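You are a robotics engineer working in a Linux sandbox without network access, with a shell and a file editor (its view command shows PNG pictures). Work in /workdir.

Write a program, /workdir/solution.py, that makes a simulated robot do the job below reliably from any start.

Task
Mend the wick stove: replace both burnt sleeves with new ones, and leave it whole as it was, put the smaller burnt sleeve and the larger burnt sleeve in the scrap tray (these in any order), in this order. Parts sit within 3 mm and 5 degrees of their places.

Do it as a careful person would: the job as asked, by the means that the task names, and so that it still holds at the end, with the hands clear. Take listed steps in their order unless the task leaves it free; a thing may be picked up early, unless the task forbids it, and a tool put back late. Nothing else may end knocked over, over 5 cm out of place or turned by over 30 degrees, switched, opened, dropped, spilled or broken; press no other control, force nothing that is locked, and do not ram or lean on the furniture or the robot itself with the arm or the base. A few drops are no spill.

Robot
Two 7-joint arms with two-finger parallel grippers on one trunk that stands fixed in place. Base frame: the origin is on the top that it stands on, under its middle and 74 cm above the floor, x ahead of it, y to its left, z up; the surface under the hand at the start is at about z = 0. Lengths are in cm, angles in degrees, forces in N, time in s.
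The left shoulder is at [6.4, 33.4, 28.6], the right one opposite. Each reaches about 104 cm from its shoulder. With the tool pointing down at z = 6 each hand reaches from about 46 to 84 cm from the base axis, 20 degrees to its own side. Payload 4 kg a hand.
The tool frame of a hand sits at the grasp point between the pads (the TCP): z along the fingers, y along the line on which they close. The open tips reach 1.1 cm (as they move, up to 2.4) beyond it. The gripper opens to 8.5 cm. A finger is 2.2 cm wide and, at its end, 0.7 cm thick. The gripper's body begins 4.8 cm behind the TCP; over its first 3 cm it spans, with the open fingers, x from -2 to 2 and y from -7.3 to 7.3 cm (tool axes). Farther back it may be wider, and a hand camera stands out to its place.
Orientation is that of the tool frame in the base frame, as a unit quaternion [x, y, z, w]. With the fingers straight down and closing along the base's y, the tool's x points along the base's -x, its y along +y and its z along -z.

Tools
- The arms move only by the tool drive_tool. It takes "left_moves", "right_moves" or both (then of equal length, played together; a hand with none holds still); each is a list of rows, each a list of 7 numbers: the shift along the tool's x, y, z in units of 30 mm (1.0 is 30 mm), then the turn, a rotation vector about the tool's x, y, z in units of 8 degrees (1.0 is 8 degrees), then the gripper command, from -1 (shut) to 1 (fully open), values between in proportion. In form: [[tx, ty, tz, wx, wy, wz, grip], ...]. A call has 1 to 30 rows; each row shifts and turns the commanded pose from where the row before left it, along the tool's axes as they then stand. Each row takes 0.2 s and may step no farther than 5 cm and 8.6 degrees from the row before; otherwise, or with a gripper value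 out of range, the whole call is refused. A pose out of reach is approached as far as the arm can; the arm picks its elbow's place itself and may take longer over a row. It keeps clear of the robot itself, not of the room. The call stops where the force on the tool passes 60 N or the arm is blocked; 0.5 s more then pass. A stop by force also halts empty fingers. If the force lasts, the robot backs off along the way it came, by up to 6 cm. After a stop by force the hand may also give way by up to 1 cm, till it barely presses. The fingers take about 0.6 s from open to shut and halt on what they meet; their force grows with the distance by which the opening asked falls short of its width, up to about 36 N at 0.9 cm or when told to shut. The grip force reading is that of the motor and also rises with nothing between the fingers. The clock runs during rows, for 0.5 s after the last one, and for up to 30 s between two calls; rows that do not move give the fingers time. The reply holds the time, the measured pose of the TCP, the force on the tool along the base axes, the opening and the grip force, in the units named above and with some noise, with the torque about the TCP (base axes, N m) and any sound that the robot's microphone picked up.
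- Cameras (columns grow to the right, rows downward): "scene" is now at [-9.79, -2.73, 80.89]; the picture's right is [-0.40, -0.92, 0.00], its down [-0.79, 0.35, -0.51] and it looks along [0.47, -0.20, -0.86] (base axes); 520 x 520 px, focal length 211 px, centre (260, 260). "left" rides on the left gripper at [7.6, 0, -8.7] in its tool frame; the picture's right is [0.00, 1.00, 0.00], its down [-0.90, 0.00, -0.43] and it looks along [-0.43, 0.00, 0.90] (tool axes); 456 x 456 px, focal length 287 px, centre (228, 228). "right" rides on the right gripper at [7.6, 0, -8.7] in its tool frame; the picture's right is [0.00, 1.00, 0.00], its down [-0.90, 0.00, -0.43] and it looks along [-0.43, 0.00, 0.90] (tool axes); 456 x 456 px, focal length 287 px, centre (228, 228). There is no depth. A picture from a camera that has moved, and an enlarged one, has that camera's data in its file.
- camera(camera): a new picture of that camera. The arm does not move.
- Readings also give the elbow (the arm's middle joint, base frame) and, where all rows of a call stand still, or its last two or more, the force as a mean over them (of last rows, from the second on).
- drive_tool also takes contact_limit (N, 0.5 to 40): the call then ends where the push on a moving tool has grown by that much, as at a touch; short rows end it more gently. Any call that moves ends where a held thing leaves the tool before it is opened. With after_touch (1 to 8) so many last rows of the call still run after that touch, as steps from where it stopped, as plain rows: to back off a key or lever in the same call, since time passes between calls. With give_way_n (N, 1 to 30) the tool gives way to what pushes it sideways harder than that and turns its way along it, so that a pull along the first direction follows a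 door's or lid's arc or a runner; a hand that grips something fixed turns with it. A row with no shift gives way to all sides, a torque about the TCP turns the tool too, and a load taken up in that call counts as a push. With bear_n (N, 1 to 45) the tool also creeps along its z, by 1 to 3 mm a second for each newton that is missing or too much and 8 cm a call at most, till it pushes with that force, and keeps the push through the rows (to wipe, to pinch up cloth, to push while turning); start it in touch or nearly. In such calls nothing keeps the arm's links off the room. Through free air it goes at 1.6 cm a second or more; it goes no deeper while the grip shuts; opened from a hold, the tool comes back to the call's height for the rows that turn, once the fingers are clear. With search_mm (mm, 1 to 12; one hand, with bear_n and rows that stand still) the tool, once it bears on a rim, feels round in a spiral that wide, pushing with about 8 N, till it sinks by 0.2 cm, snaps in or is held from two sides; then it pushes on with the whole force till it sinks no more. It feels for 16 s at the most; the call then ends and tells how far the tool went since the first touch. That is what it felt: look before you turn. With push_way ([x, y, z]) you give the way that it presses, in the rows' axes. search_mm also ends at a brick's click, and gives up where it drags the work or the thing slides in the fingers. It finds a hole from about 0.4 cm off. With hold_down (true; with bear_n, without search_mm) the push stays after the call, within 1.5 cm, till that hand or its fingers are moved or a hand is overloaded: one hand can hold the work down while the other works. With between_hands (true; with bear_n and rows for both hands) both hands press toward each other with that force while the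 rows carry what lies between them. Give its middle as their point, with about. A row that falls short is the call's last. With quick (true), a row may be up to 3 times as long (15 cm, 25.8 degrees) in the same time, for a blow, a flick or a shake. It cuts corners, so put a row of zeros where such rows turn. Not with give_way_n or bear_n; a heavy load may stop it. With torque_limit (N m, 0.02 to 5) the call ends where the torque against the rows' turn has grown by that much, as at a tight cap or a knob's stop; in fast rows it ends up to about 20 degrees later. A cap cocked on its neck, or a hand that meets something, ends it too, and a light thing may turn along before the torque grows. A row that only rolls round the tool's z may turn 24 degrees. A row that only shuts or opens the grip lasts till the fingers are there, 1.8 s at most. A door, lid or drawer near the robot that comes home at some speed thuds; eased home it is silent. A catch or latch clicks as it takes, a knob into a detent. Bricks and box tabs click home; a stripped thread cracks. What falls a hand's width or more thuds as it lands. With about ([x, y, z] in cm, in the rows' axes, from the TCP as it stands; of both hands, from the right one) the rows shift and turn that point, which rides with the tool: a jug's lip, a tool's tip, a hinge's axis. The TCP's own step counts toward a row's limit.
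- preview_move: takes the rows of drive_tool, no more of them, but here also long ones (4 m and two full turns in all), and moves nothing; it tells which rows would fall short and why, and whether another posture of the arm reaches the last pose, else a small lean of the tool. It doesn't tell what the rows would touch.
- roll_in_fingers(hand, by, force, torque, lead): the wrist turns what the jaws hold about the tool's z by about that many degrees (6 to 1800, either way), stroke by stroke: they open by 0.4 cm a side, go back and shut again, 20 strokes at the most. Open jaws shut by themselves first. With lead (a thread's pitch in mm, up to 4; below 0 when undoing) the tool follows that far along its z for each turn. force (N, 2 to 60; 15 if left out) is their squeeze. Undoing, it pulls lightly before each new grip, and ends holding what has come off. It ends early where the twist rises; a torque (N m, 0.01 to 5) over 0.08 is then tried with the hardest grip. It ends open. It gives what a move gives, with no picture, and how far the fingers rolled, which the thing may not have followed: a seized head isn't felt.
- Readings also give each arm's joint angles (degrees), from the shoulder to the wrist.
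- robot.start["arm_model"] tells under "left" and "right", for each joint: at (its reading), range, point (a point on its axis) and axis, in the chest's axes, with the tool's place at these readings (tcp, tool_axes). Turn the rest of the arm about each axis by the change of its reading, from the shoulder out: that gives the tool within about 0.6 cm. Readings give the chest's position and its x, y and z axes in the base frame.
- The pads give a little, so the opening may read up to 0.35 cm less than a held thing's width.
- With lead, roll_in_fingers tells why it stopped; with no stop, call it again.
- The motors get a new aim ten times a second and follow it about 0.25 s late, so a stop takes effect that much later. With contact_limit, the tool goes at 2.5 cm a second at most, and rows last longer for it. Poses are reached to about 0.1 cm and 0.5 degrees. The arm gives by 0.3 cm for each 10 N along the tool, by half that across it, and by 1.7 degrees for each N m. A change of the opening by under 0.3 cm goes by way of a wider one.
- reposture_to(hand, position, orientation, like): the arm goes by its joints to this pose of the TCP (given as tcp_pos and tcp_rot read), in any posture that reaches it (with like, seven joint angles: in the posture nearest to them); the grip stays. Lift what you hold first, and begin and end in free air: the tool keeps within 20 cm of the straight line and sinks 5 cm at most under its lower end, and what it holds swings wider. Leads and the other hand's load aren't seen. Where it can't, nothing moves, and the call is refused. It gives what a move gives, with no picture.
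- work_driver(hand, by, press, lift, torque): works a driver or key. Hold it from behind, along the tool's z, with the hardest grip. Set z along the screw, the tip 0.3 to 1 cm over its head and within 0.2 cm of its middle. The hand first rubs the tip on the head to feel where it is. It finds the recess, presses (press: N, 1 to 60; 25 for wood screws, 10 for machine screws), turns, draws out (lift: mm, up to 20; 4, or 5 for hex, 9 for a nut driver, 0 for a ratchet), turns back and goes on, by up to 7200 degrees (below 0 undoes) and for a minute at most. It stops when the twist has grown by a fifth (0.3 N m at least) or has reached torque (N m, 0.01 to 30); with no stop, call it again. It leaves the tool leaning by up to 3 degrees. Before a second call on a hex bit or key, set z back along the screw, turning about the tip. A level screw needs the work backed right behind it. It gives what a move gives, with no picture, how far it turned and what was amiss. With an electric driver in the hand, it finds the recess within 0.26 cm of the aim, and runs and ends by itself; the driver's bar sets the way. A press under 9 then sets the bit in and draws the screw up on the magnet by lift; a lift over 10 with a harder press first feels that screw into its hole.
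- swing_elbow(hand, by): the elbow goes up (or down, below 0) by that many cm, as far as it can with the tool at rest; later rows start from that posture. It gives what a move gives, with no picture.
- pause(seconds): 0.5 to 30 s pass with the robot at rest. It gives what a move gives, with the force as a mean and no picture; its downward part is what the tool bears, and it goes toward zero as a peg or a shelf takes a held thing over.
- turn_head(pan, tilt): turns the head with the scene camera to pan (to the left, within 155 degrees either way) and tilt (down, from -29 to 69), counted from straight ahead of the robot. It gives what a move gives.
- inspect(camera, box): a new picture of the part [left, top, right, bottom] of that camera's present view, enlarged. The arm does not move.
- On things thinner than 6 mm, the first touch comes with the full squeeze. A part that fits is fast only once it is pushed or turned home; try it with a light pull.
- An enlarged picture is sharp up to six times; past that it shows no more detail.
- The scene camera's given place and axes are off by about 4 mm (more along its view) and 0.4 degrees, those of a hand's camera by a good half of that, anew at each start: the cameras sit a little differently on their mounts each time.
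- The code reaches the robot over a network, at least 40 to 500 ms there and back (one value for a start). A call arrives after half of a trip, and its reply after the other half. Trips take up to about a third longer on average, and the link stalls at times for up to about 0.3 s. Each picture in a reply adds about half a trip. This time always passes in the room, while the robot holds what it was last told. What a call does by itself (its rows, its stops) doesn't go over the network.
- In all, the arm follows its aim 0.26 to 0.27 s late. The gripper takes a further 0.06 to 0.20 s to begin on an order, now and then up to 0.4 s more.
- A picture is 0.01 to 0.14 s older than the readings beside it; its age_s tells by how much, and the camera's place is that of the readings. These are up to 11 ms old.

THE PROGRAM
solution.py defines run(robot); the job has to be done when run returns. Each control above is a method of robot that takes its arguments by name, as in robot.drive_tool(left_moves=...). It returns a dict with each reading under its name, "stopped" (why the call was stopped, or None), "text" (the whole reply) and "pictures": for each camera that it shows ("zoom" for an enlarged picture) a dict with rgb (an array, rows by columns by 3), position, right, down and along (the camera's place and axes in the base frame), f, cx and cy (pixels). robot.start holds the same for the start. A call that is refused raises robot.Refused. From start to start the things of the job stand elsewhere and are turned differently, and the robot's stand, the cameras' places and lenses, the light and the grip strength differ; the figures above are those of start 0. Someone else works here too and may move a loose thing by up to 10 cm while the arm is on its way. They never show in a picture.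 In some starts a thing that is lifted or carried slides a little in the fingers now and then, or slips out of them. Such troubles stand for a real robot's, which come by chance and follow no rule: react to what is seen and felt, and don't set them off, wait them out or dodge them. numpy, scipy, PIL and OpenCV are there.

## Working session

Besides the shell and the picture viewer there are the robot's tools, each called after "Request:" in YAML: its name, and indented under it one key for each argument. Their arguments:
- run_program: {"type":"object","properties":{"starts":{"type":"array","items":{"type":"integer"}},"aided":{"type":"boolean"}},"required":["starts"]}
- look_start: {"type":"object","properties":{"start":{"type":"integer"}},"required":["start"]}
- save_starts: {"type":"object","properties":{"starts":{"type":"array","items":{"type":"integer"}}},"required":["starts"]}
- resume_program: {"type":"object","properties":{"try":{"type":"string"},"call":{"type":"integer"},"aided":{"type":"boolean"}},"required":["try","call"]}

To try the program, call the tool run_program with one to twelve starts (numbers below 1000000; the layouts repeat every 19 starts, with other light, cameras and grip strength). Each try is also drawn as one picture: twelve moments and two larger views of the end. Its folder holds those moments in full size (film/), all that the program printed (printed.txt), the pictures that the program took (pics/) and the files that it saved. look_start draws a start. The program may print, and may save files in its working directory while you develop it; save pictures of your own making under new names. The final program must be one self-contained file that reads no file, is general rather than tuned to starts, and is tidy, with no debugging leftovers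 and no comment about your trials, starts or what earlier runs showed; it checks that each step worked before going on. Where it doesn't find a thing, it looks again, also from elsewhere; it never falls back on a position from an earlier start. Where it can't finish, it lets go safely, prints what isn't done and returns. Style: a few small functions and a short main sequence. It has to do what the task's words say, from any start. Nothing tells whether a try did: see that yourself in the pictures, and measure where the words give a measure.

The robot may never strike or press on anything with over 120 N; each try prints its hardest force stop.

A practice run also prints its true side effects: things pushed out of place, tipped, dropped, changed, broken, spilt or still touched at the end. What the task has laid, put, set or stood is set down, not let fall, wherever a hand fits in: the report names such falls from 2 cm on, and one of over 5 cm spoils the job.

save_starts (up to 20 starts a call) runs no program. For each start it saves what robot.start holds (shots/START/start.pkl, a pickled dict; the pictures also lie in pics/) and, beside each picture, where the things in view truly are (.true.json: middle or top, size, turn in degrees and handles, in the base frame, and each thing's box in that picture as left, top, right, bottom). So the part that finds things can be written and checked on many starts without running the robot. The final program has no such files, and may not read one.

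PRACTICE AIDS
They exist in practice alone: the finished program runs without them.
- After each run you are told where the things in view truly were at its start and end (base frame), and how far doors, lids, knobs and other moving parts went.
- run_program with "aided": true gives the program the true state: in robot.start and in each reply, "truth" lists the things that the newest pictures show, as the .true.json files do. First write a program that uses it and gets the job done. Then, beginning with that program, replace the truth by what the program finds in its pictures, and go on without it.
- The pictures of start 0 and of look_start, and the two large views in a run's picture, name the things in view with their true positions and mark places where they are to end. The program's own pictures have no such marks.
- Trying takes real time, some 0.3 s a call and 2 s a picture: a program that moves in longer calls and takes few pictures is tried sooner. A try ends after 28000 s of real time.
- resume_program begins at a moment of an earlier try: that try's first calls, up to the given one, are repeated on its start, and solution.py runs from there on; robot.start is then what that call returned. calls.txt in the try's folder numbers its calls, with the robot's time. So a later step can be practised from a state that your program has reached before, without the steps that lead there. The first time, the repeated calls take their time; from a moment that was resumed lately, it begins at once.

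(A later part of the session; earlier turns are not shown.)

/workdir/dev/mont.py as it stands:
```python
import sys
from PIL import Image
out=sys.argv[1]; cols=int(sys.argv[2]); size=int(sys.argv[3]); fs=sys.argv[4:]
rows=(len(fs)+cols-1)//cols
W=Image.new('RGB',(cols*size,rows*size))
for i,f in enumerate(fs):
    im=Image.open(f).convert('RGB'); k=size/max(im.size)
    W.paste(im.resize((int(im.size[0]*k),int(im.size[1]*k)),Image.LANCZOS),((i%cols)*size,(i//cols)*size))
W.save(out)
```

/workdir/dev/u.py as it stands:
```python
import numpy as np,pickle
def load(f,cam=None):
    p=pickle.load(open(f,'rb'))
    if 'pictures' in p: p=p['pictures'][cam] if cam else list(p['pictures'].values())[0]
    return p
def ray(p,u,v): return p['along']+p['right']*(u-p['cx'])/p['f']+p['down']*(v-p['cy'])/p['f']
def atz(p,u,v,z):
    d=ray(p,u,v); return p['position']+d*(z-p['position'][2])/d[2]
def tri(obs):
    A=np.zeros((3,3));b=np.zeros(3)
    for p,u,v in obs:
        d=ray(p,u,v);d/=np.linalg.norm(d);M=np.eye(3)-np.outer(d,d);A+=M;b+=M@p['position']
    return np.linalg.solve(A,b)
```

Request:
run_program:
  starts: [0,1,2,3,4,5,6,7,8,9]
  aided: true

```text
start 0: the program ran to its end; ended at 21 s after 16 calls; force stops 0; side effects: none; picture: runs/005_start0/film.png
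truly, at the start (base frame, cm): new sleeve middle [63.6, -35.0, 3.4], turned 158.0 degrees; new sleeve middle [38.3, -52.7, 4.2], turned 116.0 degrees; flame spreader middle [12.0, -10.6, 17.6], turned -45.0 degrees; pan support middle [12.7, -9.9, 20.6], turned -45.0 degrees; burnt sleeve middle [12.0, -10.6, 11.9], turned -45.0 degrees; stove scrap top [32.9, -24.7, 0.4], turned -177.0 degrees; leaflet middle [49.2, -6.3, 13.3], turned -48.0 degrees; scrap tray middle [32.9, -24.7, 1.3], turned -177.0 degrees; wick stove body middle [11.9, -10.7, 10.4], turned -45.0 degrees
truly, at the end (base frame, cm): new sleeve middle [63.6, -35.0, 3.4], turned 158.0 degrees; new sleeve middle [38.3, -52.7, 4.2], turned 116.0 degrees; flame spreader middle [12.0, -10.6, 17.6], turned -45.0 degrees; pan support middle [12.7, -9.9, 20.6], turned -45.0 degrees; burnt sleeve middle [12.0, -10.6, 12.7], turned -45.0 degrees; burnt sleeve middle [12.0, -10.6, 11.9], turned -45.0 degrees; stove scrap top [32.9, -24.7, 0.4], turned -177.0 degrees; wick stove body middle [11.9, -10.7, 10.4], turned -45.0 degrees; scrap tray middle [32.9, -24.7, 1.3], turned -177.0 degrees
go [27.92  4.44 52.  ] -> [27.91, 4.38, 52.34] [ 0.11 -0.23  0.  ] F [-0.8, 0.1, -0.1] T [0.0, 0.03, 0.03] gap 8.53 0.0 J7 124.9 t 2.2 ["left joints allow a turn about the tool's z of: [50.0, -310.0]"]
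[12.15, 28.31, 69.75]
go [ 43.26 -45.38  46.  ] -> [43.37, -45.33, 45.95] [-0.17 -0.19 -0.07] F [-1.0, 0.3, 0.5] T [0.03, 0.03, 0.0] gap 8.54 0.0 J7 -108.7 t 5.8 ["right joints allow a turn about the tool's z of: [90.0, -290.0]"]
go [ 43.26 -45.38  46.  ] -> [43.29, -45.38, 46.01] [ 0.    0.   -0.19] F [0.1, 0.0, -0.6] T [0.02, 0.01, -0.01] gap 8.54 0.1 J7 6.1 t 10.2 ["right joints allow a turn about the tool's z of: [210.0, -170.0]"]
go [ 43.26 -45.38  46.  ] -> [43.23, -45.41, 46.01] [-0.02  0.16  0.01] F [0.9, -0.2, 0.0] T [0.02, 0.0, 0.0] gap 8.54 0.1 J7 122.3 t 14.5 ["right joints allow a turn about the tool's z of: [330.0, -50.0]"]
go [ 27.63 -27.99  42.  ] -> [27.69, -28.07, 42.06] [-0.03  0.11 -0.04] F [-0.6, 0.4, 0.4] T [-0.04, -0.05, 0.03] gap 8.54 0.1 J7 18.1 t 17.5 ["right joints allow a turn about the tool's z of: [260.0, -170.0]"]
go [ 12.  -10.6  34. ] -> [11.86, -10.76, 34.0] [ 0.16 -0.02 -0.04] F [0.1, -0.7, 0.5] T [0.0, 0.02, -0.01] gap 8.54 0.1 J7 15.8 t 20.5 ["right joints allow a turn about the tool's z of: [210.0, -170.0]"]
{'stopped': None, 'text': 'right hand would fall short: row 1 (row 1: joint 4 at its end (1 is at the shoulder); short by 4.3 cm and 0.0 degrees; no clear posture reaches the last pose from here; it does with the tool turned by [4.0, 14.0, 0.0] degrees about the base axes)', 'right hand would fall short': 'row 1 (row 1: joint 4 at its end (1 is at the shoulder); short by 4.3 cm and 0.0 degrees; no clear posture reaches the last pose from here; it does with the tool turned by [4.0, 14.0, 0.0] degrees about the base axes)', 'pictures': {}}
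{'stopped': None, 'text': 'every row is in reach', 'every row is in reach': '', 'pictures': {}}

start 1: the program ran to its end; ended at 22 s after 16 calls; force stops 0; side effects: none; picture: runs/005_start1/film.png
truly, at the start (base frame, cm): new sleeve middle [36.2, -56.5, 3.4], turned 1.0 degrees; new sleeve middle [36.8, -21.2, 4.2], turned 97.0 degrees; flame spreader middle [12.0, -10.6, 17.6], turned -45.0 degrees; pan support middle [12.7, -9.9, 20.6], turned -45.0 degrees; burnt sleeve middle [12.0, -10.6, 11.9], turned -45.0 degrees; stove scrap top [60.4, -45.5, 0.4], turned 100.0 degrees
truly, at the end (base frame, cm): new sleeve middle [36.2, -56.5, 3.4], turned 1.0 degrees; new sleeve middle [36.8, -21.2, 4.2], turned 97.0 degrees; flame spreader middle [12.0, -10.6, 17.6], turned -45.0 degrees; pan support middle [12.7, -9.9, 20.6], turned -45.0 degrees; burnt sleeve middle [12.0, -10.6, 12.7], turned -45.0 degrees; burnt sleeve middle [12.0, -10.6, 11.9], turned -45.0 degrees; stove scrap top [60.4, -45.5, 0.4], turned 100.0 degrees; wick stove body middle [11.9, -10.7, 10.4], turned -45.0 degrees
go [29.35  5.6  52.  ] -> [29.24, 5.58, 52.03] [0.11 0.   0.  ] F [-0.1, -0.7, 0.9] T [-0.02, 0.01, 0.01] gap 8.54 0.1 J7 128.1 t 1.9 ["left joints allow a turn about the tool's z of: [50.0, -310.0]"]
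[12.03, 28.45, 70.09]
go [ 31.88 -44.02  46.  ] -> [31.82, -44.01, 45.95] [-0.22 -0.07 -0.04] F [0.2, 0.5, -0.8] T [0.01, -0.01, -0.01] gap 8.52 0.1 J7 -118.5 t 5.9 ["right joints allow a turn about the tool's z of: [50.0, -290.0]"]
go [ 31.88 -44.02  46.  ] -> [31.89, -44.06, 46.03] [ 0.11 -0.02  0.12] F [0.3, 0.1, 0.7] T [0.03, 0.0, 0.0] gap 8.52 0.1 J7 0.7 t 10.6 ["right joints allow a turn about the tool's z of: [170.0, -170.0]"]
go [ 31.88 -44.02  46.  ] -> [31.89, -44.03, 45.97] [-0.17  0.15  0.04] F [-0.4, -0.4, -0.8] T [-0.06, -0.02, -0.01] gap 8.52 0.2 J7 120.3 t 15.2 ["right joints allow a turn about the tool's z of: [290.0, -50.0]"]
go [ 21.94 -27.31  42.  ] -> [21.89, -27.4, 41.87] [-0.31 -0.19  0.43] F [-0.3, 0.5, 0.0] T [0.02, -0.02, -0.02] gap 8.52 0.0 J7 32.9 t 18.2 ["right joints allow a turn about the tool's z of: [260.0, -240.0]"]
go [ 12.  -10.6  34. ] -> [11.92, -10.71, 34.16] [-0.04 -0.32 -0.04] F [-0.7, 0.3, -0.2] T [0.03, 0.0, 0.04] gap 8.52 0.0 J7 44.2 t 21.1 ["right joints allow a turn about the tool's z of: [90.0, -170.0]"]
{'stopped': None, 'text': 'right hand would fall short: row 1 (row 1: joint 4 at its end (1 is at the shoulder); short by 2.4 cm and 0.0 degrees; no clear posture reaches the last pose from here; it does with the tool turned by [4.0, 14.0, 0.0] degrees about the base axes)', 'right hand would fall short': 'row 1 (row 1: joint 4 at its end (1 is at the shoulder); short by 2.4 cm and 0.0 degrees; no clear posture reaches the last pose from here; it does with the tool turned by [4.0, 14.0, 0.0] degrees about the base axes)', 'pictures': {}}
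{'stopped': None, 'text': 'every row is in reach', 'every row is in reach': '', 'pictures': {}}

start 2: the program ran to its end; ended at 23 s after 16 calls; force stops 0; side effects: none; picture: runs/005_start2/film.png
truly, at the start (base frame, cm): new sleeve middle [30.7, -22.4, 3.4], turned -48.0 degrees; new sleeve middle [41.9, -58.8, 4.2], turned 105.0 degrees; flame spreader middle [12.0, -10.6, 17.6], turned -45.0 degrees; pan support middle [12.7, -9.9, 20.6], turned -45.0 degrees; burnt sleeve middle [12.0, -10.6, 11.9], turned -45.0 degrees; stove scrap top [43.5, -37.1, 0.4], turned -59.0 degrees; leaflet middle [63.3, -16.6, 13.3], turned -52.0 degrees; scrap tray middle [43.5, -37.1, 1.3], turned -59.0 degrees
truly, at the end (base frame, cm): new sleeve middle [30.7, -22.4, 3.4], turned -48.0 degrees; new sleeve middle [41.9, -58.8, 4.2], turned 105.0 degrees; flame spreader middle [12.0, -10.6, 17.6], turned -45.0 degrees; pan support middle [12.7, -9.9, 20.6], turned -45.0 degrees; burnt sleeve middle [12.0, -10.6, 12.7], turned -45.0 degrees; burnt sleeve middle [12.0, -10.6, 11.9], turned -45.0 degrees; stove scrap top [43.5, -37.1, 0.4], turned -59.0 degrees; wick stove body middle [11.9, -10.7, 10.4], turned -45.0 degrees
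go [31.45  7.54 52.  ] -> [31.38, 7.68, 52.16] [ 0.11 -0.11  0.  ] F [0.3, 0.8, -0.3] T [-0.03, 0.01, 0.0] gap 8.5 0.0 J7 133.5 t 2.3 ["left joints allow a turn about the tool's z of: [40.0, -320.0]"]
[12.22, 29.06, 70.09]
go [ 32.04 -47.94  46.  ] -> [31.82, -47.97, 46.03] [-0.19 -0.17 -0.22] F [-0.2, -1.3, -0.7] T [0.01, -0.02, -0.01] gap 8.53 0.1 J7 -119.2 t 6.5 ["right joints allow a turn about the tool's z of: [50.0, -290.0]"]
go [ 32.04 -47.94  46.  ] -> [32.14, -47.92, 46.02] [-0.06 -0.22 -0.19] F [-0.3, -0.2, 0.1] T [-0.03, 0.0, 0.0] gap 8.53 0.0 J7 0.2 t 11.1 ["right joints allow a turn about the tool's z of: [170.0, -170.0]"]
go [ 32.04 -47.94  46.  ] -> [32.01, -47.95, 45.97] [ 0.    0.   -0.17] F [-1.0, -0.2, 0.1] T [-0.02, 0.01, -0.04] gap 8.53 0.0 J7 120.3 t 15.9 ["right joints allow a turn about the tool's z of: [290.0, -50.0]"]
go [ 22.02 -29.27  42.  ] -> [21.95, -29.13, 41.95] [-0.25  0.07  0.1 ] F [-0.6, -0.2, -0.3] T [0.02, -0.02, 0.01] gap 8.53 0.0 J7 30.9 t 19.0 ["right joints allow a turn about the tool's z of: [260.0, -240.0]"]
go [ 12.  -10.6  34. ] -> [11.92, -10.71, 34.08] [-0.07  0.09 -0.04] F [-0.5, -0.4, -1.2] T [-0.01, 0.0, -0.03] gap 8.53 0.1 J7 41.4 t 22.0 ["right joints allow a turn about the tool's z of: [100.0, -170.0]"]
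{'stopped': None, 'text': 'right hand would fall short: row 1 (row 1: joint 4 at its end (1 is at the shoulder); short by 2.4 cm and 0.0 degrees; no clear posture reaches the last pose from here; it does with the tool turned by [4.0, 14.0, 0.0] degrees about the base axes)', 'right hand would fall short': 'row 1 (row 1: joint 4 at its end (1 is at the shoulder); short by 2.4 cm and 0.0 degrees; no clear posture reaches the last pose from here; it does with the tool turned by [4.0, 14.0, 0.0] degrees about the base axes)', 'pictures': {}}
{'stopped': None, 'text': 'every row is in reach', 'every row is in reach': '', 'pictures': {}}

start 3: the program ran to its end; ended at 22 s after 16 calls; force stops 0; side effects: none; picture: runs/005_start3/film.png
truly, at the start (base frame, cm): new sleeve middle [27.1, -21.6, 3.4], turned 91.0 degrees; new sleeve middle [40.1, -56.6, 4.2], turned 51.0 degrees; flame spreader middle [12.0, -10.6, 17.6], turned -45.0 degrees; pan support middle [12.7, -9.9, 20.6], turned -45.0 degrees; burnt sleeve middle [12.0, -10.6, 12.7], turned -45.0 degrees; burnt sleeve middle [12.0, -10.6, 11.9], turned -45.0 degrees; stove scrap top [36.2, -35.6, 0.4], turned -150.0 degrees; scrap tray middle [36.2, -35.6, 1.3], turned -150.0 degrees
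truly, at the end (base frame, cm): new sleeve middle [27.1, -21.6, 3.4], turned 91.0 degrees; new sleeve middle [40.1, -56.6, 4.2], turned 51.0 degrees; flame spreader middle [12.0, -10.6, 17.6], turned -45.0 degrees; pan support middle [12.7, -9.9, 20.6], turned -45.0 degrees; burnt sleeve middle [12.0, -10.6, 12.7], turned -45.0 degrees; burnt sleeve middle [12.0, -10.6, 11.9], turned -45.0 degrees; stove scrap top [36.2, -35.6, 0.4], turned -150.0 degrees; wick stove body middle [11.9, -10.7, 10.4], turned -45.0 degrees
go [28.94  5.26 52.  ] -> [28.76, 5.44, 51.85] [ 0.11 -0.11  0.  ] F [0.1, 0.1, -0.3] T [0.0, -0.01, -0.02] gap 8.52 0.0 J7 128.2 t 1.7 ["left joints allow a turn about the tool's z of: [50.0, -310.0]"]
[11.51, 28.49, 70.08]
go [ 35.83 -40.87  46.  ] -> [35.61, -40.95, 46.01] [ 0.11  0.04 -0.06] F [0.6, 0.1, -0.2] T [-0.03, -0.01, 0.0] gap 8.5 0.1 J7 -110.2 t 5.8 ["right joints allow a turn about the tool's z of: [100.0, -290.0]"]
go [ 35.83 -40.87  46.  ] -> [35.85, -40.81, 45.91] [-0.13 -0.1  -0.07] F [-0.2, 0.3, -0.7] T [0.0, 0.01, 0.01] gap 8.5 0.0 J7 7.2 t 10.3 ["right joints allow a turn about the tool's z of: [220.0, -170.0]"]
go [ 35.83 -40.87  46.  ] -> [35.78, -40.99, 45.97] [ 0.02 -0.16 -0.05] F [-0.3, 0.5, -0.5] T [0.01, -0.01, 0.02] gap 8.5 0.0 J7 126.5 t 14.8 ["right joints allow a turn about the tool's z of: [340.0, -50.0]"]
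go [ 23.92 -25.74  42.  ] -> [23.96, -25.7, 41.91] [-0.36  0.02 -0.02] F [-0.5, 0.0, 0.6] T [-0.03, 0.01, -0.02] gap 8.5 0.0 J7 6.4 t 18.1 ["right joints allow a turn about the tool's z of: [180.0, -240.0]"]
go [ 12.  -10.6  34. ] -> [11.71, -10.87, 33.74] [ 0.12 -0.34  0.12] F [0.0, 0.0, 0.3] T [0.0, 0.0, 0.0] gap 8.5 0.0 J7 -3.1 t 20.9 ["right joints allow a turn about the tool's z of: [180.0, -260.0]"]
{'stopped': None, 'text': 'right hand would fall short: row 1 (row 1: joint 4 at its end (1 is at the shoulder); short by 2.4 cm and 0.0 degrees; no clear posture reaches the last pose from here; it does with the tool turned by [4.0, 14.0, 0.0] degrees about the base axes)', 'right hand would fall short': 'row 1 (row 1: joint 4 at its end (1 is at the shoulder); short by 2.4 cm and 0.0 degrees; no clear posture reaches the last pose from here; it does with the tool turned by [4.0, 14.0, 0.0] degrees about the base axes)', 'pictures': {}}
{'stopped': None, 'text': 'every row is in reach', 'every row is in reach': '', 'pictures': {}}

start 4: the program ran to its end; ended at 22 s after 16 calls; force stops 0; side effects: none; picture: runs/005_start4/film.png
truly, at the start (base frame, cm): new sleeve middle [60.0, -39.6, 3.4], turned 119.0 degrees; new sleeve middle [34.4, -19.8, 4.2], turned 39.0 degrees; flame spreader middle [12.0, -10.6, 17.6], turned -45.0 degrees; pan support middle [12.7, -9.9, 20.6], turned -45.0 degrees; burnt sleeve middle [12.0, -10.6, 11.9], turned -45.0 degrees; stove scrap top [32.6, -37.8, 0.4], turned -136.0 degrees; leaflet middle [59.0, -11.1, 13.3], turned -44.0 degrees; scrap tray middle [32.6, -37.8, 1.3], turned -136.0 degrees
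truly, at the end (base frame, cm): new sleeve middle [60.0, -39.6, 3.4], turned 119.0 degrees; new sleeve middle [34.4, -19.8, 4.2], turned 39.0 degrees; flame spreader middle [12.0, -10.6, 17.6], turned -45.0 degrees; pan support middle [12.7, -9.9, 20.6], turned -45.0 degrees; burnt sleeve middle [12.0, -10.6, 12.7], turned -45.0 degrees; burnt sleeve middle [12.0, -10.6, 11.9], turned -45.0 degrees; stove scrap top [32.6, -37.8, 0.4], turned -136.0 degrees; wick stove body middle [11.9, -10.7, 10.4], turned -45.0 degrees
go [31.94  8.04 52.  ] -> [31.98, 8.1, 51.87] [ 0.11 -0.11  0.  ] F [0.0, 0.4, -0.3] T [0.03, 0.04, 0.01] gap 8.5 0.0 J7 136.5 t 2.3 ["left joints allow a turn about the tool's z of: [40.0, -320.0]"]
[11.49, 28.6, 69.9]
go [ 29.1 -35.6  46. ] -> [29.03, -35.59, 46.03] [ 0.05 -0.1  -0.01] F [0.5, 0.2, -0.6] T [-0.01, -0.04, -0.05] gap 8.49 0.2 J7 -106.5 t 6.3 ["right joints allow a turn about the tool's z of: [110.0, -300.0]"]
go [ 29.1 -35.6  46. ] -> [29.11, -35.59, 46.04] [-0.11  0.12 -0.11] F [-0.1, -0.2, 1.1] T [0.02, 0.01, -0.04] gap 8.49 0.1 J7 6.6 t 10.8 ["right joints allow a turn about the tool's z of: [230.0, -180.0]"]
go [ 29.1 -35.6  46. ] -> [29.02, -35.56, 46.11] [ 0.    0.   -0.09] F [-0.4, -0.2, -0.1] T [-0.02, 0.0, 0.01] gap 8.49 0.1 J7 121.3 t 15.4 ["right joints allow a turn about the tool's z of: [350.0, -60.0]"]
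go [ 20.55 -23.1   42.  ] -> [20.61, -23.17, 41.92] [-0.18  0.19  0.1 ] F [0.0, -0.8, 0.0] T [-0.04, 0.01, 0.0] gap 8.49 0.1 J7 33.7 t 18.6 ["right joints allow a turn about the tool's z of: [250.0, -250.0]"]
go [ 12.  -10.6  34. ] -> [11.96, -10.53, 34.18] [-0.16  0.02 -0.2 ] F [-0.3, -0.6, 0.6] T [0.01, -0.02, 0.02] gap 8.49 0.1 J7 45.2 t 21.1 ["right joints allow a turn about the tool's z of: [90.0, -160.0]"]
{'stopped': None, 'text': 'right hand would fall short: row 1 (row 1: joint 4 at its end (1 is at the shoulder); short by 2.4 cm and 0.0 degrees; no clear posture reaches the last pose from here; it does with the tool turned by [4.0, 14.0, 0.0] degrees about the base axes)', 'right hand would fall short': 'row 1 (row 1: joint 4 at its end (1 is at the shoulder); short by 2.4 cm and 0.0 degrees; no clear posture reaches the last pose from here; it does with the tool turned by [4.0, 14.0, 0.0] degrees about the base axes)', 'pictures': {}}
{'stopped': None, 'text': 'every row is in reach', 'every row is in reach': '', 'pictures': {}}

start 5: the program ran to its end; ended at 20 s after 16 calls; force stops 0; side effects: none; picture: runs/005_start5/film.png
truly, at the start (base frame, cm): new sleeve middle [45.0, -42.3, 3.4], turned -31.0 degrees; new sleeve middle [53.9, -36.9, 4.2], turned -123.0 degrees; flame spreader middle [12.0, -10.6, 17.6], turned -45.0 degrees; pan support middle [12.7, -9.9, 20.6], turned -45.0 degrees; burnt sleeve middle [12.0, -10.6, 11.9], turned -45.0 degrees; stove scrap top [31.0, -30.1, 0.4], turned 84.0 degrees; leaflet middle [53.7, -6.6, 13.3], turned -45.0 degrees; scrap tray middle [31.0, -30.1, 1.3], turned 84.0 degrees
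truly, at the end (base frame, cm): new sleeve middle [45.0, -42.3, 3.4], turned -31.0 degrees; new sleeve middle [53.9, -36.9, 4.2], turned -123.0 degrees; flame spreader middle [12.0, -10.6, 17.6], turned -45.0 degrees; pan support middle [12.7, -9.9, 20.6], turned -45.0 degrees; burnt sleeve middle [12.0, -10.6, 12.7], turned -45.0 degrees; burnt sleeve middle [12.0, -10.6, 11.9], turned -45.0 degrees; stove scrap top [31.0, -30.1, 0.4], turned 84.0 degrees; wick stove body middle [11.9, -10.7, 10.4], turned -45.0 degrees; scrap tray middle [31.0, -30.1, 1.3], turned 84.0 degrees
go [28.02  4.52 52.  ] -> [27.94, 4.55, 52.03] [ 0.11 -0.11  0.  ] F [-0.3, -1.1, -0.1] T [0.0, 0.01, -0.03] gap 8.51 0.0 J7 129.0 t 1.8 ["left joints allow a turn about the tool's z of: [50.0, -310.0]"]
[10.32, 27.59, 69.81]
go [ 43.34 -45.31  46.  ] -> [43.22, -45.37, 45.93] [ 0.15 -0.07  0.07] F [0.1, 0.4, -0.6] T [0.0, 0.01, -0.02] gap 8.56 0.0 J7 -106.4 t 5.4 ["right joints allow a turn about the tool's z of: [90.0, -290.0]"]
go [ 43.34 -45.31  46.  ] -> [43.34, -45.39, 45.96] [-0.04 -0.23 -0.06] F [-0.3, -0.1, 0.8] T [0.0, 0.02, 0.01] gap 8.56 0.1 J7 7.4 t 9.7 ["right joints allow a turn about the tool's z of: [210.0, -170.0]"]
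go [ 43.34 -45.31  46.  ] -> [43.24, -45.29, 45.99] [-0.02  0.16  0.15] F [0.0, 0.3, 0.5] T [-0.02, -0.01, 0.0] gap 8.56 0.0 J7 123.7 t 13.8 ["right joints allow a turn about the tool's z of: [330.0, -50.0]"]
go [ 27.67 -27.96  42.  ] -> [27.73, -27.99, 41.86] [-0.28  0.17  0.25] F [0.0, 0.3, 0.0] T [0.03, -0.01, 0.01] gap 8.56 0.0 J7 16.7 t 16.6 ["right joints allow a turn about the tool's z of: [260.0, -170.0]"]
go [ 12.  -10.6  34. ] -> [11.83, -10.86, 33.99] [-0.18 -0.14 -0.04] F [-0.1, -0.1, 0.4] T [0.02, -0.01, 0.01] gap 8.56 0.0 J7 13.4 t 19.6 ["right joints allow a turn about the tool's z of: [240.0, -170.0]"]
{'stopped': None, 'text': 'right hand would fall short: row 1 (row 1: joint 4 at its end (1 is at the shoulder); short by 2.4 cm and 0.0 degrees; no clear posture reaches the last pose from here; it does with the tool turned by [4.0, 14.0, 0.0] degrees about the base axes)', 'right hand would fall short': 'row 1 (row 1: joint 4 at its end (1 is at the shoulder); short by 2.4 cm and 0.0 degrees; no clear posture reaches the last pose from here; it does with the tool turned by [4.0, 14.0, 0.0] degrees about the base axes)', 'pictures': {}}
{'stopped': None, 'text': 'every row is in reach', 'every row is in reach': '', 'pictures': {}}

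start 6: the program ran to its end; ended at 22 s after 16 calls; force stops 0; side effects: none; picture: runs/005_start6/film.png
truly, at the start (base frame, cm): new sleeve middle [43.3, -21.1, 3.4], turned -49.0 degrees; new sleeve middle [40.5, -41.3, 4.2], turned 150.0 degrees; flame spreader middle [12.0, -10.6, 17.6], turned -45.0 degrees; pan support middle [12.7, -9.9, 20.6], turned -45.0 degrees; burnt sleeve middle [12.0, -10.6, 12.7], turned -45.0 degrees; burnt sleeve middle [12.0, -10.6, 11.9], turned -45.0 degrees; stove scrap top [29.4, -30.0, 0.4], turned 6.0 degrees; leaflet middle [62.3, -15.5, 13.3], turned -50.0 degrees
truly, at the end (base frame, cm): new sleeve middle [43.3, -21.1, 3.4], turned -49.0 degrees; new sleeve middle [40.5, -41.3, 4.2], turned 150.0 degrees; flame spreader middle [12.0, -10.6, 17.6], turned -45.0 degrees; pan support middle [12.7, -9.9, 20.6], turned -45.0 degrees; burnt sleeve middle [12.0, -10.6, 12.7], turned -45.0 degrees; burnt sleeve middle [12.0, -10.6, 11.9], turned -45.0 degrees; stove scrap top [29.4, -30.0, 0.4], turned 6.0 degrees; wick stove body middle [11.9, -10.7, 10.4], turned -45.0 degrees; scrap tray middle [29.4, -30.0, 1.3], turned 6.0 degrees
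go [31.28  7.37 52.  ] -> [31.36, 7.31, 52.13] [ 0.11 -0.11  0.  ] F [-0.6, 0.1, 0.7] T [0.0, -0.02, -0.01] gap 8.55 0.1 J7 135.8 t 2.6 ["left joints allow a turn about the tool's z of: [40.0, -320.0]"]
[11.13, 27.75, 70.11]
go [ 25.75 -27.42  46.  ] -> [25.62, -27.55, 46.0] [ 0.    0.   -0.07] F [0.2, 0.5, 0.2] T [0.02, 0.01, 0.02] gap 8.49 0.0 J7 102.9 t 6.0 ["right joints allow a turn about the tool's z of: [350.0, -110.0]"]
go [ 25.75 -27.42  46.  ] -> [25.7, -27.44, 45.93] [0.21 0.14 0.15] F [-0.3, 0.6, 1.1] T [-0.01, -0.01, 0.0] gap 8.49 0.1 J7 -5.0 t 10.3 ["right joints allow a turn about the tool's z of: [230.0, -230.0]"]
go [ 25.75 -27.42  46.  ] -> [25.77, -27.38, 46.01] [ 0.07 -0.09 -0.  ] F [-0.3, -0.7, 0.0] T [0.02, 0.01, 0.0] gap 8.49 0.0 J7 -116.5 t 14.6 ["right joints allow a turn about the tool's z of: [110.0, -350.0]"]
go [ 18.88 -19.01  42.  ] -> [18.88, -18.95, 42.0] [ 0.11  0.04 -0.15] F [0.3, -0.1, 0.6] T [0.01, -0.01, -0.02] gap 8.49 0.0 J7 -0.3 t 19.3 ["right joints allow a turn about the tool's z of: [240.0, -250.0]"]
go [ 12.  -10.6  34. ] -> [12.0, -10.56, 33.95] [ 0.23 -0.11  0.12] F [-0.5, 0.3, 0.0] T [-0.01, 0.01, -0.01] gap 8.49 0.1 J7 5.0 t 21.5 ["right joints allow a turn about the tool's z of: [250.0, -180.0]"]
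{'stopped': None, 'text': 'right hand would fall short: row 1 (row 1: joint 4 at its end (1 is at the shoulder); short by 2.4 cm and 0.0 degrees; no clear posture reaches the last pose from here; it does with the tool turned by [4.0, 14.0, 0.0] degrees about the base axes)', 'right hand would fall short': 'row 1 (row 1: joint 4 at its end (1 is at the shoulder); short by 2.4 cm and 0.0 degrees; no clear posture reaches the last pose from here; it does with the tool turned by [4.0, 14.0, 0.0] degrees about the base axes)', 'pictures': {}}
{'stopped': None, 'text': 'every row is in reach', 'every row is in reach': '', 'pictures': {}}

start 7: the program ran to its end; ended at 20 s after 16 calls; force stops 0; side effects: none; picture: runs/005_start7/film.png
truly, at the start (base frame, cm): new sleeve middle [51.8, -35.3, 3.4], turned 69.0 degrees; new sleeve middle [47.0, -59.5, 4.2], turned 37.0 degrees; flame spreader middle [12.0, -10.6, 17.6], turned -45.0 degrees; pan support middle [12.7, -9.9, 20.6], turned -45.0 degrees; burnt sleeve middle [12.0, -10.6, 11.9], turned -45.0 degrees; stove scrap top [28.6, -36.5, 0.4], turned -114.0 degrees; leaflet middle [51.3, -6.4, 13.3], turned -45.0 degrees
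truly, at the end (base frame, cm): new sleeve middle [51.8, -35.3, 3.4], turned 69.0 degrees; new sleeve middle [47.0, -59.5, 4.2], turned 37.0 degrees; flame spreader middle [12.0, -10.6, 17.6], turned -45.0 degrees; pan support middle [12.7, -9.9, 20.6], turned -45.0 degrees; burnt sleeve middle [12.0, -10.6, 12.7], turned -45.0 degrees; burnt sleeve middle [12.0, -10.6, 11.9], turned -45.0 degrees; stove scrap top [28.6, -36.5, 0.4], turned -114.0 degrees; wick stove body middle [11.9, -10.7, 10.4], turned -45.0 degrees
go [31.12  7.21 52.  ] -> [31.16, 7.16, 51.99] [ 0.11 -0.11  0.  ] F [-0.1, -0.5, -0.1] T [0.01, 0.03, -0.02] gap 8.54 0.2 J7 132.1 t 2.4 ["left joints allow a turn about the tool's z of: [40.0, -310.0]"]
[12.51, 28.94, 70.05]
go [ 33.6  -42.74  46.  ] -> [33.64, -42.78, 46.06] [-0.32 -0.12  0.07] F [0.4, -0.7, -0.6] T [0.02, -0.02, 0.01] gap 8.53 0.1 J7 -119.5 t 5.7 ["right joints allow a turn about the tool's z of: [50.0, -290.0]"]
go [ 33.6  -42.74  46.  ] -> [33.59, -42.75, 46.0] [ 0.21 -0.15 -0.1 ] F [0.0, 0.4, 0.2] T [0.01, -0.01, 0.01] gap 8.53 0.0 J7 0.5 t 10.1 ["right joints allow a turn about the tool's z of: [170.0, -170.0]"]
go [ 33.6  -42.74  46.  ] -> [33.52, -42.71, 46.04] [-0.16 -0.01 -0.15] F [0.6, 0.5, 0.4] T [-0.04, 0.0, -0.02] gap 8.53 0.0 J7 120.1 t 14.4 ["right joints allow a turn about the tool's z of: [290.0, -50.0]"]
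go [ 22.8  -26.67  42.  ] -> [22.7, -26.56, 42.0] [-0.33 -0.08  0.13] F [0.3, 0.1, -0.2] T [0.02, -0.01, 0.0] gap 8.53 0.1 J7 24.4 t 17.3 ["right joints allow a turn about the tool's z of: [260.0, -240.0]"]
go [ 12.  -10.6  34. ] -> [11.93, -10.6, 34.03] [-0.02 -0.16 -0.13] F [0.9, 0.9, -0.2] T [-0.02, 0.02, -0.01] gap 8.53 0.2 J7 32.1 t 19.9 ["right joints allow a turn about the tool's z of: [130.0, -170.0]"]
{'stopped': None, 'text': 'right hand would fall short: row 1 (row 1: joint 4 at its end (1 is at the shoulder); short by 2.4 cm and 0.0 degrees; no clear posture reaches the last pose from here; it does with the tool turned by [4.0, 14.0, 0.0] degrees about the base axes)', 'right hand would fall short': 'row 1 (row 1: joint 4 at its end (1 is at the shoulder); short by 2.4 cm and 0.0 degrees; no clear posture reaches the last pose from here; it does with the tool turned by [4.0, 14.0, 0.0] degrees about the base axes)', 'pictures': {}}
{'stopped': None, 'text': 'every row is in reach', 'every row is in reach': '', 'pictures': {}}

start 8: the program ran to its end; ended at 23 s after 16 calls; force stops 0; side effects: none; picture: runs/005_start8/film.png
truly, at the start (base frame, cm): new sleeve middle [24.5, -22.3, 3.4], turned -50.0 degrees; new sleeve middle [52.5, -49.0, 4.2], turned -144.0 degrees; flame spreader middle [12.0, -10.6, 17.6], turned -45.0 degrees; pan support middle [12.7, -9.9, 20.6], turned -45.0 degrees; burnt sleeve middle [12.0, -10.6, 11.9], turned -45.0 degrees; stove scrap top [30.0, -44.4, 0.4], turned -62.0 degrees; leaflet middle [56.7, -11.1, 13.3], turned -40.0 degrees; scrap tray middle [30.0, -44.4, 1.3], turned -62.0 degrees
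truly, at the end (base frame, cm): new sleeve middle [24.5, -22.3, 3.4], turned -50.0 degrees; flame spreader middle [12.0, -10.6, 17.6], turned -45.0 degrees; pan support middle [12.7, -9.9, 20.6], turned -45.0 degrees; burnt sleeve middle [12.0, -10.6, 12.7], turned -45.0 degrees; burnt sleeve middle [12.0, -10.6, 11.9], turned -45.0 degrees; stove scrap top [30.0, -44.4, 0.4], turned -62.0 degrees; wick stove body middle [11.9, -10.7, 10.4], turned -45.0 degrees
go [31.98  8.08 52.  ] -> [32.02, 8.15, 52.01] [ 0.11 -0.11  0.  ] F [0.2, 0.5, -0.3] T [-0.02, 0.02, 0.02] gap 8.52 0.0 J7 135.8 t 2.3 ["left joints allow a turn about the tool's z of: [40.0, -320.0]"]
[11.83, 28.55, 70.27]
go [ 34.43 -42.07  46.  ] -> [34.28, -42.0, 46.0] [ 0.    0.   -0.15] F [-0.7, 0.1, -0.4] T [0.02, 0.0, -0.02] gap 8.49 0.1 J7 -119.4 t 6.5 ["right joints allow a turn about the tool's z of: [50.0, -290.0]"]
go [ 34.43 -42.07  46.  ] -> [34.39, -42.12, 45.96] [-0.02 -0.11 -0.2 ] F [-0.6, 0.2, -0.6] T [0.0, -0.03, 0.03] gap 8.49 0.0 J7 0.5 t 10.9 ["right joints allow a turn about the tool's z of: [170.0, -170.0]"]
go [ 34.43 -42.07  46.  ] -> [34.37, -42.05, 45.91] [ 0.03 -0.32 -0.2 ] F [0.1, -0.4, 0.5] T [0.0, 0.02, -0.06] gap 8.49 0.0 J7 120.1 t 15.6 ["right joints allow a turn about the tool's z of: [290.0, -50.0]"]
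go [ 23.22 -26.34  42.  ] -> [23.09, -26.38, 41.99] [ 0.   -0.    0.17] F [-0.4, -0.9, 0.4] T [-0.01, -0.02, 0.0] gap 8.49 0.0 J7 26.5 t 18.9 ["right joints allow a turn about the tool's z of: [260.0, -170.0]"]
go [ 12.  -10.6  34. ] -> [12.21, -10.6, 33.86] [ 0.18  0.14 -0.04] F [0.2, 0.0, 0.3] T [0.04, -0.01, 0.03] gap 8.49 0.0 J7 35.1 t 21.7 ["right joints allow a turn about the tool's z of: [120.0, -170.0]"]
{'stopped': None, 'text': 'right hand would fall short: row 1 (row 1: joint 4 at its end (1 is at the shoulder); short by 2.4 cm and 0.0 degrees; no clear posture reaches the last pose from here; it does with the tool turned by [4.0, 14.0, 0.0] degrees about the base axes)', 'right hand would fall short': 'row 1 (row 1: joint 4 at its end (1 is at the shoulder); short by 2.4 cm and 0.0 degrees; no clear posture reaches the last pose from here; it does with the tool turned by [4.0, 14.0, 0.0] degrees about the base axes)', 'pictures': {}}
{'stopped': None, 'text': 'every row is in reach', 'every row is in reach': '', 'pictures': {}}

start 9: the program ran to its end; ended at 22 s after 16 calls; force stops 0; side effects: none; picture: runs/005_start9/film.png
truly, at the start (base frame, cm): new sleeve middle [55.6, -31.4, 3.4], turned -17.0 degrees; new sleeve middle [45.8, -44.1, 4.2], turned 30.0 degrees; flame spreader middle [12.0, -10.6, 17.6], turned -45.0 degrees; pan support middle [12.7, -9.9, 20.6], turned -45.0 degrees; burnt sleeve middle [12.0, -10.6, 11.9], turned -45.0 degrees; stove scrap top [38.6, -18.8, 0.4], turned -48.0 degrees; leaflet middle [59.2, -9.1, 13.3], turned -46.0 degrees; scrap tray middle [38.6, -18.8, 1.3], turned -48.0 degrees
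truly, at the end (base frame, cm): new sleeve middle [55.6, -31.4, 3.4], turned -17.0 degrees; new sleeve middle [45.8, -44.1, 4.2], turned 30.0 degrees; flame spreader middle [12.0, -10.6, 17.6], turned -45.0 degrees; pan support middle [12.7, -9.9, 20.6], turned -45.0 degrees; burnt sleeve middle [12.0, -10.6, 12.7], turned -45.0 degrees; burnt sleeve middle [12.0, -10.6, 11.9], turned -45.0 degrees; stove scrap top [38.6, -18.8, 0.4], turned -48.0 degrees; wick stove body middle [11.9, -10.7, 10.4], turned -45.0 degrees; scrap tray middle [38.6, -18.8, 1.3], turned -48.0 degrees
go [33.11  9.31 52.  ] -> [33.14, 9.64, 51.93] [ 0.11 -0.11  0.  ] F [-0.1, 0.5, 0.2] T [-0.03, -0.03, -0.03] gap 8.52 0.0 J7 138.6 t 2.3 ["left joints allow a turn about the tool's z of: [40.0, -320.0]"]
[12.1, 29.41, 69.83]
go [ 37.99 -45.15  46.  ] -> [38.04, -45.19, 46.05] [-0.11 -0.04  0.2 ] F [0.0, 0.0, 0.2] T [0.02, -0.01, -0.04] gap 8.52 0.0 J7 -116.7 t 6.1 ["right joints allow a turn about the tool's z of: [60.0, -290.0]"]
go [ 37.99 -45.15  46.  ] -> [38.0, -45.16, 45.92] [-0.04 -0.23  0.05] F [-0.5, 0.4, 0.9] T [0.02, -0.02, 0.02] gap 8.52 0.1 J7 2.5 t 10.7 ["right joints allow a turn about the tool's z of: [180.0, -170.0]"]
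go [ 37.99 -45.15  46.  ] -> [38.02, -45.09, 46.04] [-0.32 -0.03  0.19] F [0.8, -0.9, -0.7] T [-0.02, 0.02, 0.02] gap 8.52 0.0 J7 121.5 t 15.0 ["right joints allow a turn about the tool's z of: [300.0, -50.0]"]
go [ 25.   -27.88  42.  ] -> [25.23, -27.88, 41.84] [-0.56 -0.13  0.17] F [0.4, -0.5, 0.0] T [-0.03, 0.0, 0.03] gap 8.52 0.1 J7 17.1 t 18.1 ["right joints allow a turn about the tool's z of: [260.0, -230.0]"]
go [ 12.  -10.6  34. ] -> [11.92, -10.6, 34.21] [ 0.18  0.14 -0.13] F [0.1, -0.3, 0.5] T [0.03, 0.0, -0.01] gap 8.52 0.1 J7 17.8 t 21.0 ["right joints allow a turn about the tool's z of: [200.0, -170.0]"]
{'stopped': None, 'text': 'right hand would fall short: row 1 (row 1: joint 4 at its end (1 is at the shoulder); short by 2.4 cm and 0.0 degrees; no clear posture reaches the last pose from here; it does with the tool turned by [4.0, 14.0, 0.0] degrees about the base axes)', 'right hand would fall short': 'row 1 (row 1: joint 4 at its end (1 is at the shoulder); short by 2.4 cm and 0.0 degrees; no clear posture reaches the last pose from here; it does with the tool turned by [4.0, 14.0, 0.0] degrees about the base axes)', 'pictures': {}}
{'stopped': None, 'text': 'every row is in reach', 'every row is in reach': '', 'pictures': {}}
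```

```bash
cd /workdir; (echo 'def print(*a): open("log.txt","a").write(" ".join(map(str,a))+"\n")'; cat dev/base.py dev/e3.py) > solution.py
```

```text
(no output)
```

Request:
run_program:
  starts: [10,13,15,18,37]
  aided: true

```text
start 10: the program ran to its end; ended at 22 s after 16 calls; force stops 0; side effects: none; picture: runs/006_start10/film.png
truly, at the start (base frame, cm): new sleeve middle [48.7, -51.1, 3.4], turned 95.0 degrees; new sleeve middle [34.3, -40.0, 4.2], turned -123.0 degrees; flame spreader middle [12.0, -10.6, 17.6], turned -45.0 degrees; pan support middle [12.7, -9.9, 20.6], turned -45.0 degrees; burnt sleeve middle [12.0, -10.6, 11.9], turned -45.0 degrees; stove scrap top [43.3, -22.9, 0.4], turned 137.0 degrees
truly, at the end (base frame, cm): new sleeve middle [48.7, -51.1, 3.4], turned 95.0 degrees; new sleeve middle [34.3, -40.0, 4.2], turned -123.0 degrees; flame spreader middle [12.0, -10.6, 17.6], turned -45.0 degrees; pan support middle [12.7, -9.9, 20.6], turned -45.0 degrees; burnt sleeve middle [12.0, -10.6, 12.7], turned -45.0 degrees; burnt sleeve middle [12.0, -10.6, 11.9], turned -45.0 degrees; stove scrap top [43.3, -22.9, 0.4], turned 137.0 degrees; wick stove body middle [11.9, -10.7, 10.4], turned -45.0 degrees

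start 13: the program ran to its end; ended at 20 s after 16 calls; force stops 0; side effects: none; picture: runs/006_start13/film.png
truly, at the start (base frame, cm): new sleeve middle [50.4, -49.2, 3.4], turned 42.0 degrees; new sleeve middle [56.3, -38.1, 4.2], turned -147.0 degrees; flame spreader middle [12.0, -10.6, 17.6], turned -45.0 degrees; pan support middle [12.7, -9.9, 20.6], turned -45.0 degrees; burnt sleeve middle [12.0, -10.6, 11.9], turned -45.0 degrees; stove scrap top [34.1, -29.3, 0.4], turned 127.0 degrees; leaflet middle [49.8, -6.7, 13.3], turned -55.0 degrees
truly, at the end (base frame, cm): new sleeve middle [50.4, -49.2, 3.4], turned 42.0 degrees; new sleeve middle [56.3, -38.1, 4.2], turned -147.0 degrees; flame spreader middle [12.0, -10.6, 17.6], turned -45.0 degrees; pan support middle [12.7, -9.9, 20.6], turned -45.0 degrees; burnt sleeve middle [12.0, -10.6, 12.7], turned -45.0 degrees; burnt sleeve middle [12.0, -10.6, 11.9], turned -45.0 degrees; stove scrap top [34.1, -29.3, 0.4], turned 127.0 degrees; wick stove body middle [11.9, -10.7, 10.4], turned -45.0 degrees; scrap tray middle [34.1, -29.3, 1.3], turned 127.0 degrees

start 15: the program ran to its end; ended at 24 s after 16 calls; force stops 0; side effects: none; picture: runs/006_start15/film.png
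truly, at the start (base frame, cm): new sleeve middle [40.6, -60.3, 3.4], turned -76.0 degrees; new sleeve middle [49.4, -47.4, 4.2], turned 178.0 degrees; flame spreader middle [12.0, -10.6, 17.6], turned -45.0 degrees; pan support middle [12.7, -9.9, 20.6], turned -45.0 degrees; burnt sleeve middle [12.0, -10.6, 12.7], turned -45.0 degrees; burnt sleeve middle [12.0, -10.6, 11.9], turned -45.0 degrees; stove scrap top [30.0, -43.7, 0.4], turned 59.0 degrees; leaflet middle [59.4, -23.7, 13.3], turned -39.0 degrees; scrap tray middle [30.0, -43.7, 1.3], turned 59.0 degrees
truly, at the end (base frame, cm): new sleeve middle [40.6, -60.3, 3.4], turned -76.0 degrees; new sleeve middle [49.4, -47.4, 4.2], turned 178.0 degrees; flame spreader middle [12.0, -10.6, 17.6], turned -45.0 degrees; pan support middle [12.7, -9.9, 20.6], turned -45.0 degrees; burnt sleeve middle [12.0, -10.6, 12.7], turned -45.0 degrees; burnt sleeve middle [12.0, -10.6, 11.9], turned -45.0 degrees; stove scrap top [30.0, -43.7, 0.4], turned 59.0 degrees; wick stove body middle [11.9, -10.7, 10.4], turned -45.0 degrees

start 18: the program ran to its end; ended at 19 s after 16 calls; force stops 0; side effects: none; picture: runs/006_start18/film.png
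truly, at the start (base frame, cm): new sleeve middle [10.0, 2.3, 3.4], turned -135.0 degrees; new sleeve middle [17.1, -3.8, 4.2], turned -17.0 degrees; flame spreader middle [38.9, 37.5, 17.6], turned -135.0 degrees; pan support middle [39.6, 36.8, 20.6], turned -135.0 degrees; burnt sleeve middle [38.9, 37.5, 12.7], turned -135.0 degrees; burnt sleeve middle [38.9, 37.5, 11.9], turned -135.0 degrees; stove scrap top [24.3, 16.1, 0.4], turned -159.0 degrees; leaflet middle [41.0, -2.7, 13.3], turned -138.0 degrees; wick stove body middle [38.7, 37.6, 10.4], turned -135.0 degrees; scrap tray middle [24.3, 16.1, 1.3], turned -159.0 degrees
truly, at the end (base frame, cm): new sleeve middle [10.0, 2.3, 3.4], turned -135.0 degrees; new sleeve middle [17.1, -3.8, 4.2], turned -17.0 degrees; flame spreader middle [38.9, 37.5, 17.6], turned -135.0 degrees; pan support middle [39.6, 36.8, 20.6], turned -135.0 degrees; burnt sleeve middle [38.9, 37.5, 12.7], turned -135.0 degrees; burnt sleeve middle [38.9, 37.5, 11.9], turned -135.0 degrees; stove scrap top [24.3, 16.1, 0.4], turned -159.0 degrees; wick stove body middle [38.7, 37.6, 10.4], turned -135.0 degrees

start 37: the program ran to its end; ended at 13 s after 16 calls; force stops 0; side effects: none; picture: runs/006_start37/film.png
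truly, at the start (base frame, cm): new sleeve middle [10.0, 2.3, 3.4], turned -135.0 degrees; new sleeve middle [17.1, -3.8, 4.2], turned -17.0 degrees; flame spreader middle [38.9, 37.5, 17.6], turned -135.0 degrees; pan support middle [39.6, 36.8, 20.6], turned -135.0 degrees; burnt sleeve middle [38.9, 37.5, 12.7], turned -135.0 degrees; burnt sleeve middle [38.9, 37.5, 11.9], turned -135.0 degrees; stove scrap top [24.3, 16.1, 0.4], turned -159.0 degrees; leaflet middle [41.0, -2.7, 13.3], turned -138.0 degrees; scrap tray middle [24.3, 16.1, 1.3], turned -159.0 degrees; wick stove body middle [38.7, 37.6, 10.4], turned -135.0 degrees
truly, at the end (base frame, cm): new sleeve middle [10.0, 2.3, 3.4], turned -135.0 degrees; new sleeve middle [17.1, -3.8, 4.2], turned -17.0 degrees; flame spreader middle [38.9, 37.5, 17.6], turned -135.0 degrees; pan support middle [39.6, 36.8, 20.6], turned -135.0 degrees; burnt sleeve middle [38.9, 37.5, 12.7], turned -135.0 degrees; burnt sleeve middle [38.9, 37.5, 11.9], turned -135.0 degrees; stove scrap top [24.3, 16.1, 0.4], turned -159.0 degrees; wick stove body middle [38.7, 37.6, 10.4], turned -135.0 degrees; scrap tray middle [24.3, 16.1, 1.3], turned -159.0 degrees
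```

```bash
cd /workdir; cat > dev/ortho.py <<'E'
import sys,glob; sys.path.insert(0,'dev')
from u import *
import cv2
def stitch(d):
    t=[load(f'{d}/tile{i}.pkl') for i in range(4)]
    p=dict(t[0]); p['rgb']=np.vstack([np.hstack([t[0]['rgb'],t[1]['rgb']]),np.hstack([t[2]['rgb'],t[3]['rgb']])]); return p
def ortho(p,k=3):
    x,y=np.meshgrid(np.arange(100,-50,-1/k),np.arange(85,-85,-1/k),indexing='ij')
    q=(np.dstack([x,y,0*x])-p['position'])@np.array([p['right'],p['down'],p['along']]).T
    u=(q[...,:2]/np.maximum(q[...,2:],1e-3)*p['f']+[p['cx'],p['cy']]).astype('f4')
    return cv2.remap(p['rgb'],u[...,0],u[...,1],1)
if __name__=='__main__':
    ims=[ortho(stitch(d)) for d in ['runs/005_start0','runs/005_start3','runs/005_start8','runs/006_start15','runs/006_start18','runs/006_start37']]
    cv2.imwrite('/tmp/a.png',np.vstack([np.hstack(ims[:3]),np.hstack(ims[3:])])[...,::-1])
E
python3 dev/ortho.py; grep -il -e leant -e stopped\ in runs/00[56]*/log.txt
```

```text
(no output)
```

View /tmp/a.png

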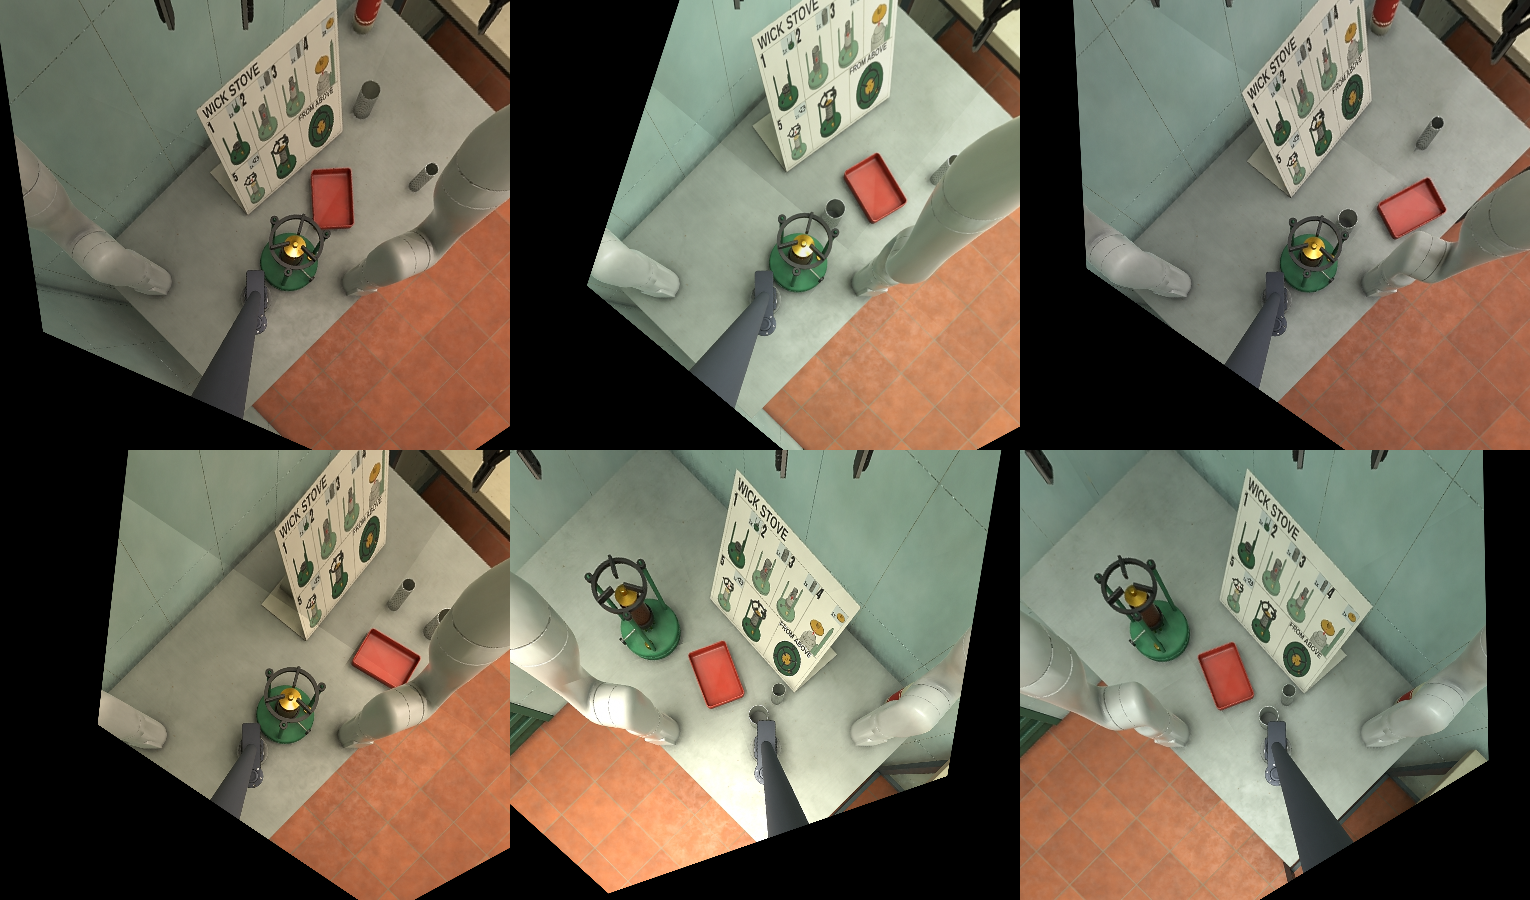

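```bash
cd /workdir; python3 - <<'E'
import sys; sys.path.insert(0,'dev')
from u import *
d='runs/003_start0/'
sc=load(d+'stove_sc.pkl');top=load('runs/004_start0/v345z.pkl');sp=load('runs/004_start0/sprz.pkl')
k=520/560;k2=456/420
for n,a,b in [('L',(640-560,448),(62,255)),('R',(729-560,412),(98,249))]:
    print(n,tri([(sc,a[0]*k,a[1]*k),(top,b[0]*k2,b[1]*k2)]))
E
cd runs; python3 ../dev/mont.py /tmp/a.png 4 380 005_start4/h[012].png 005_start4/st.png 006_start18/h[012].png 006_start18/st.png 005_start8/h[012].png 005_start8/st.png
```

```text
L [ 7.6033196   2.04366684 10.02096592]
R [ 7.54488744 -2.11285944 11.55655723]
```

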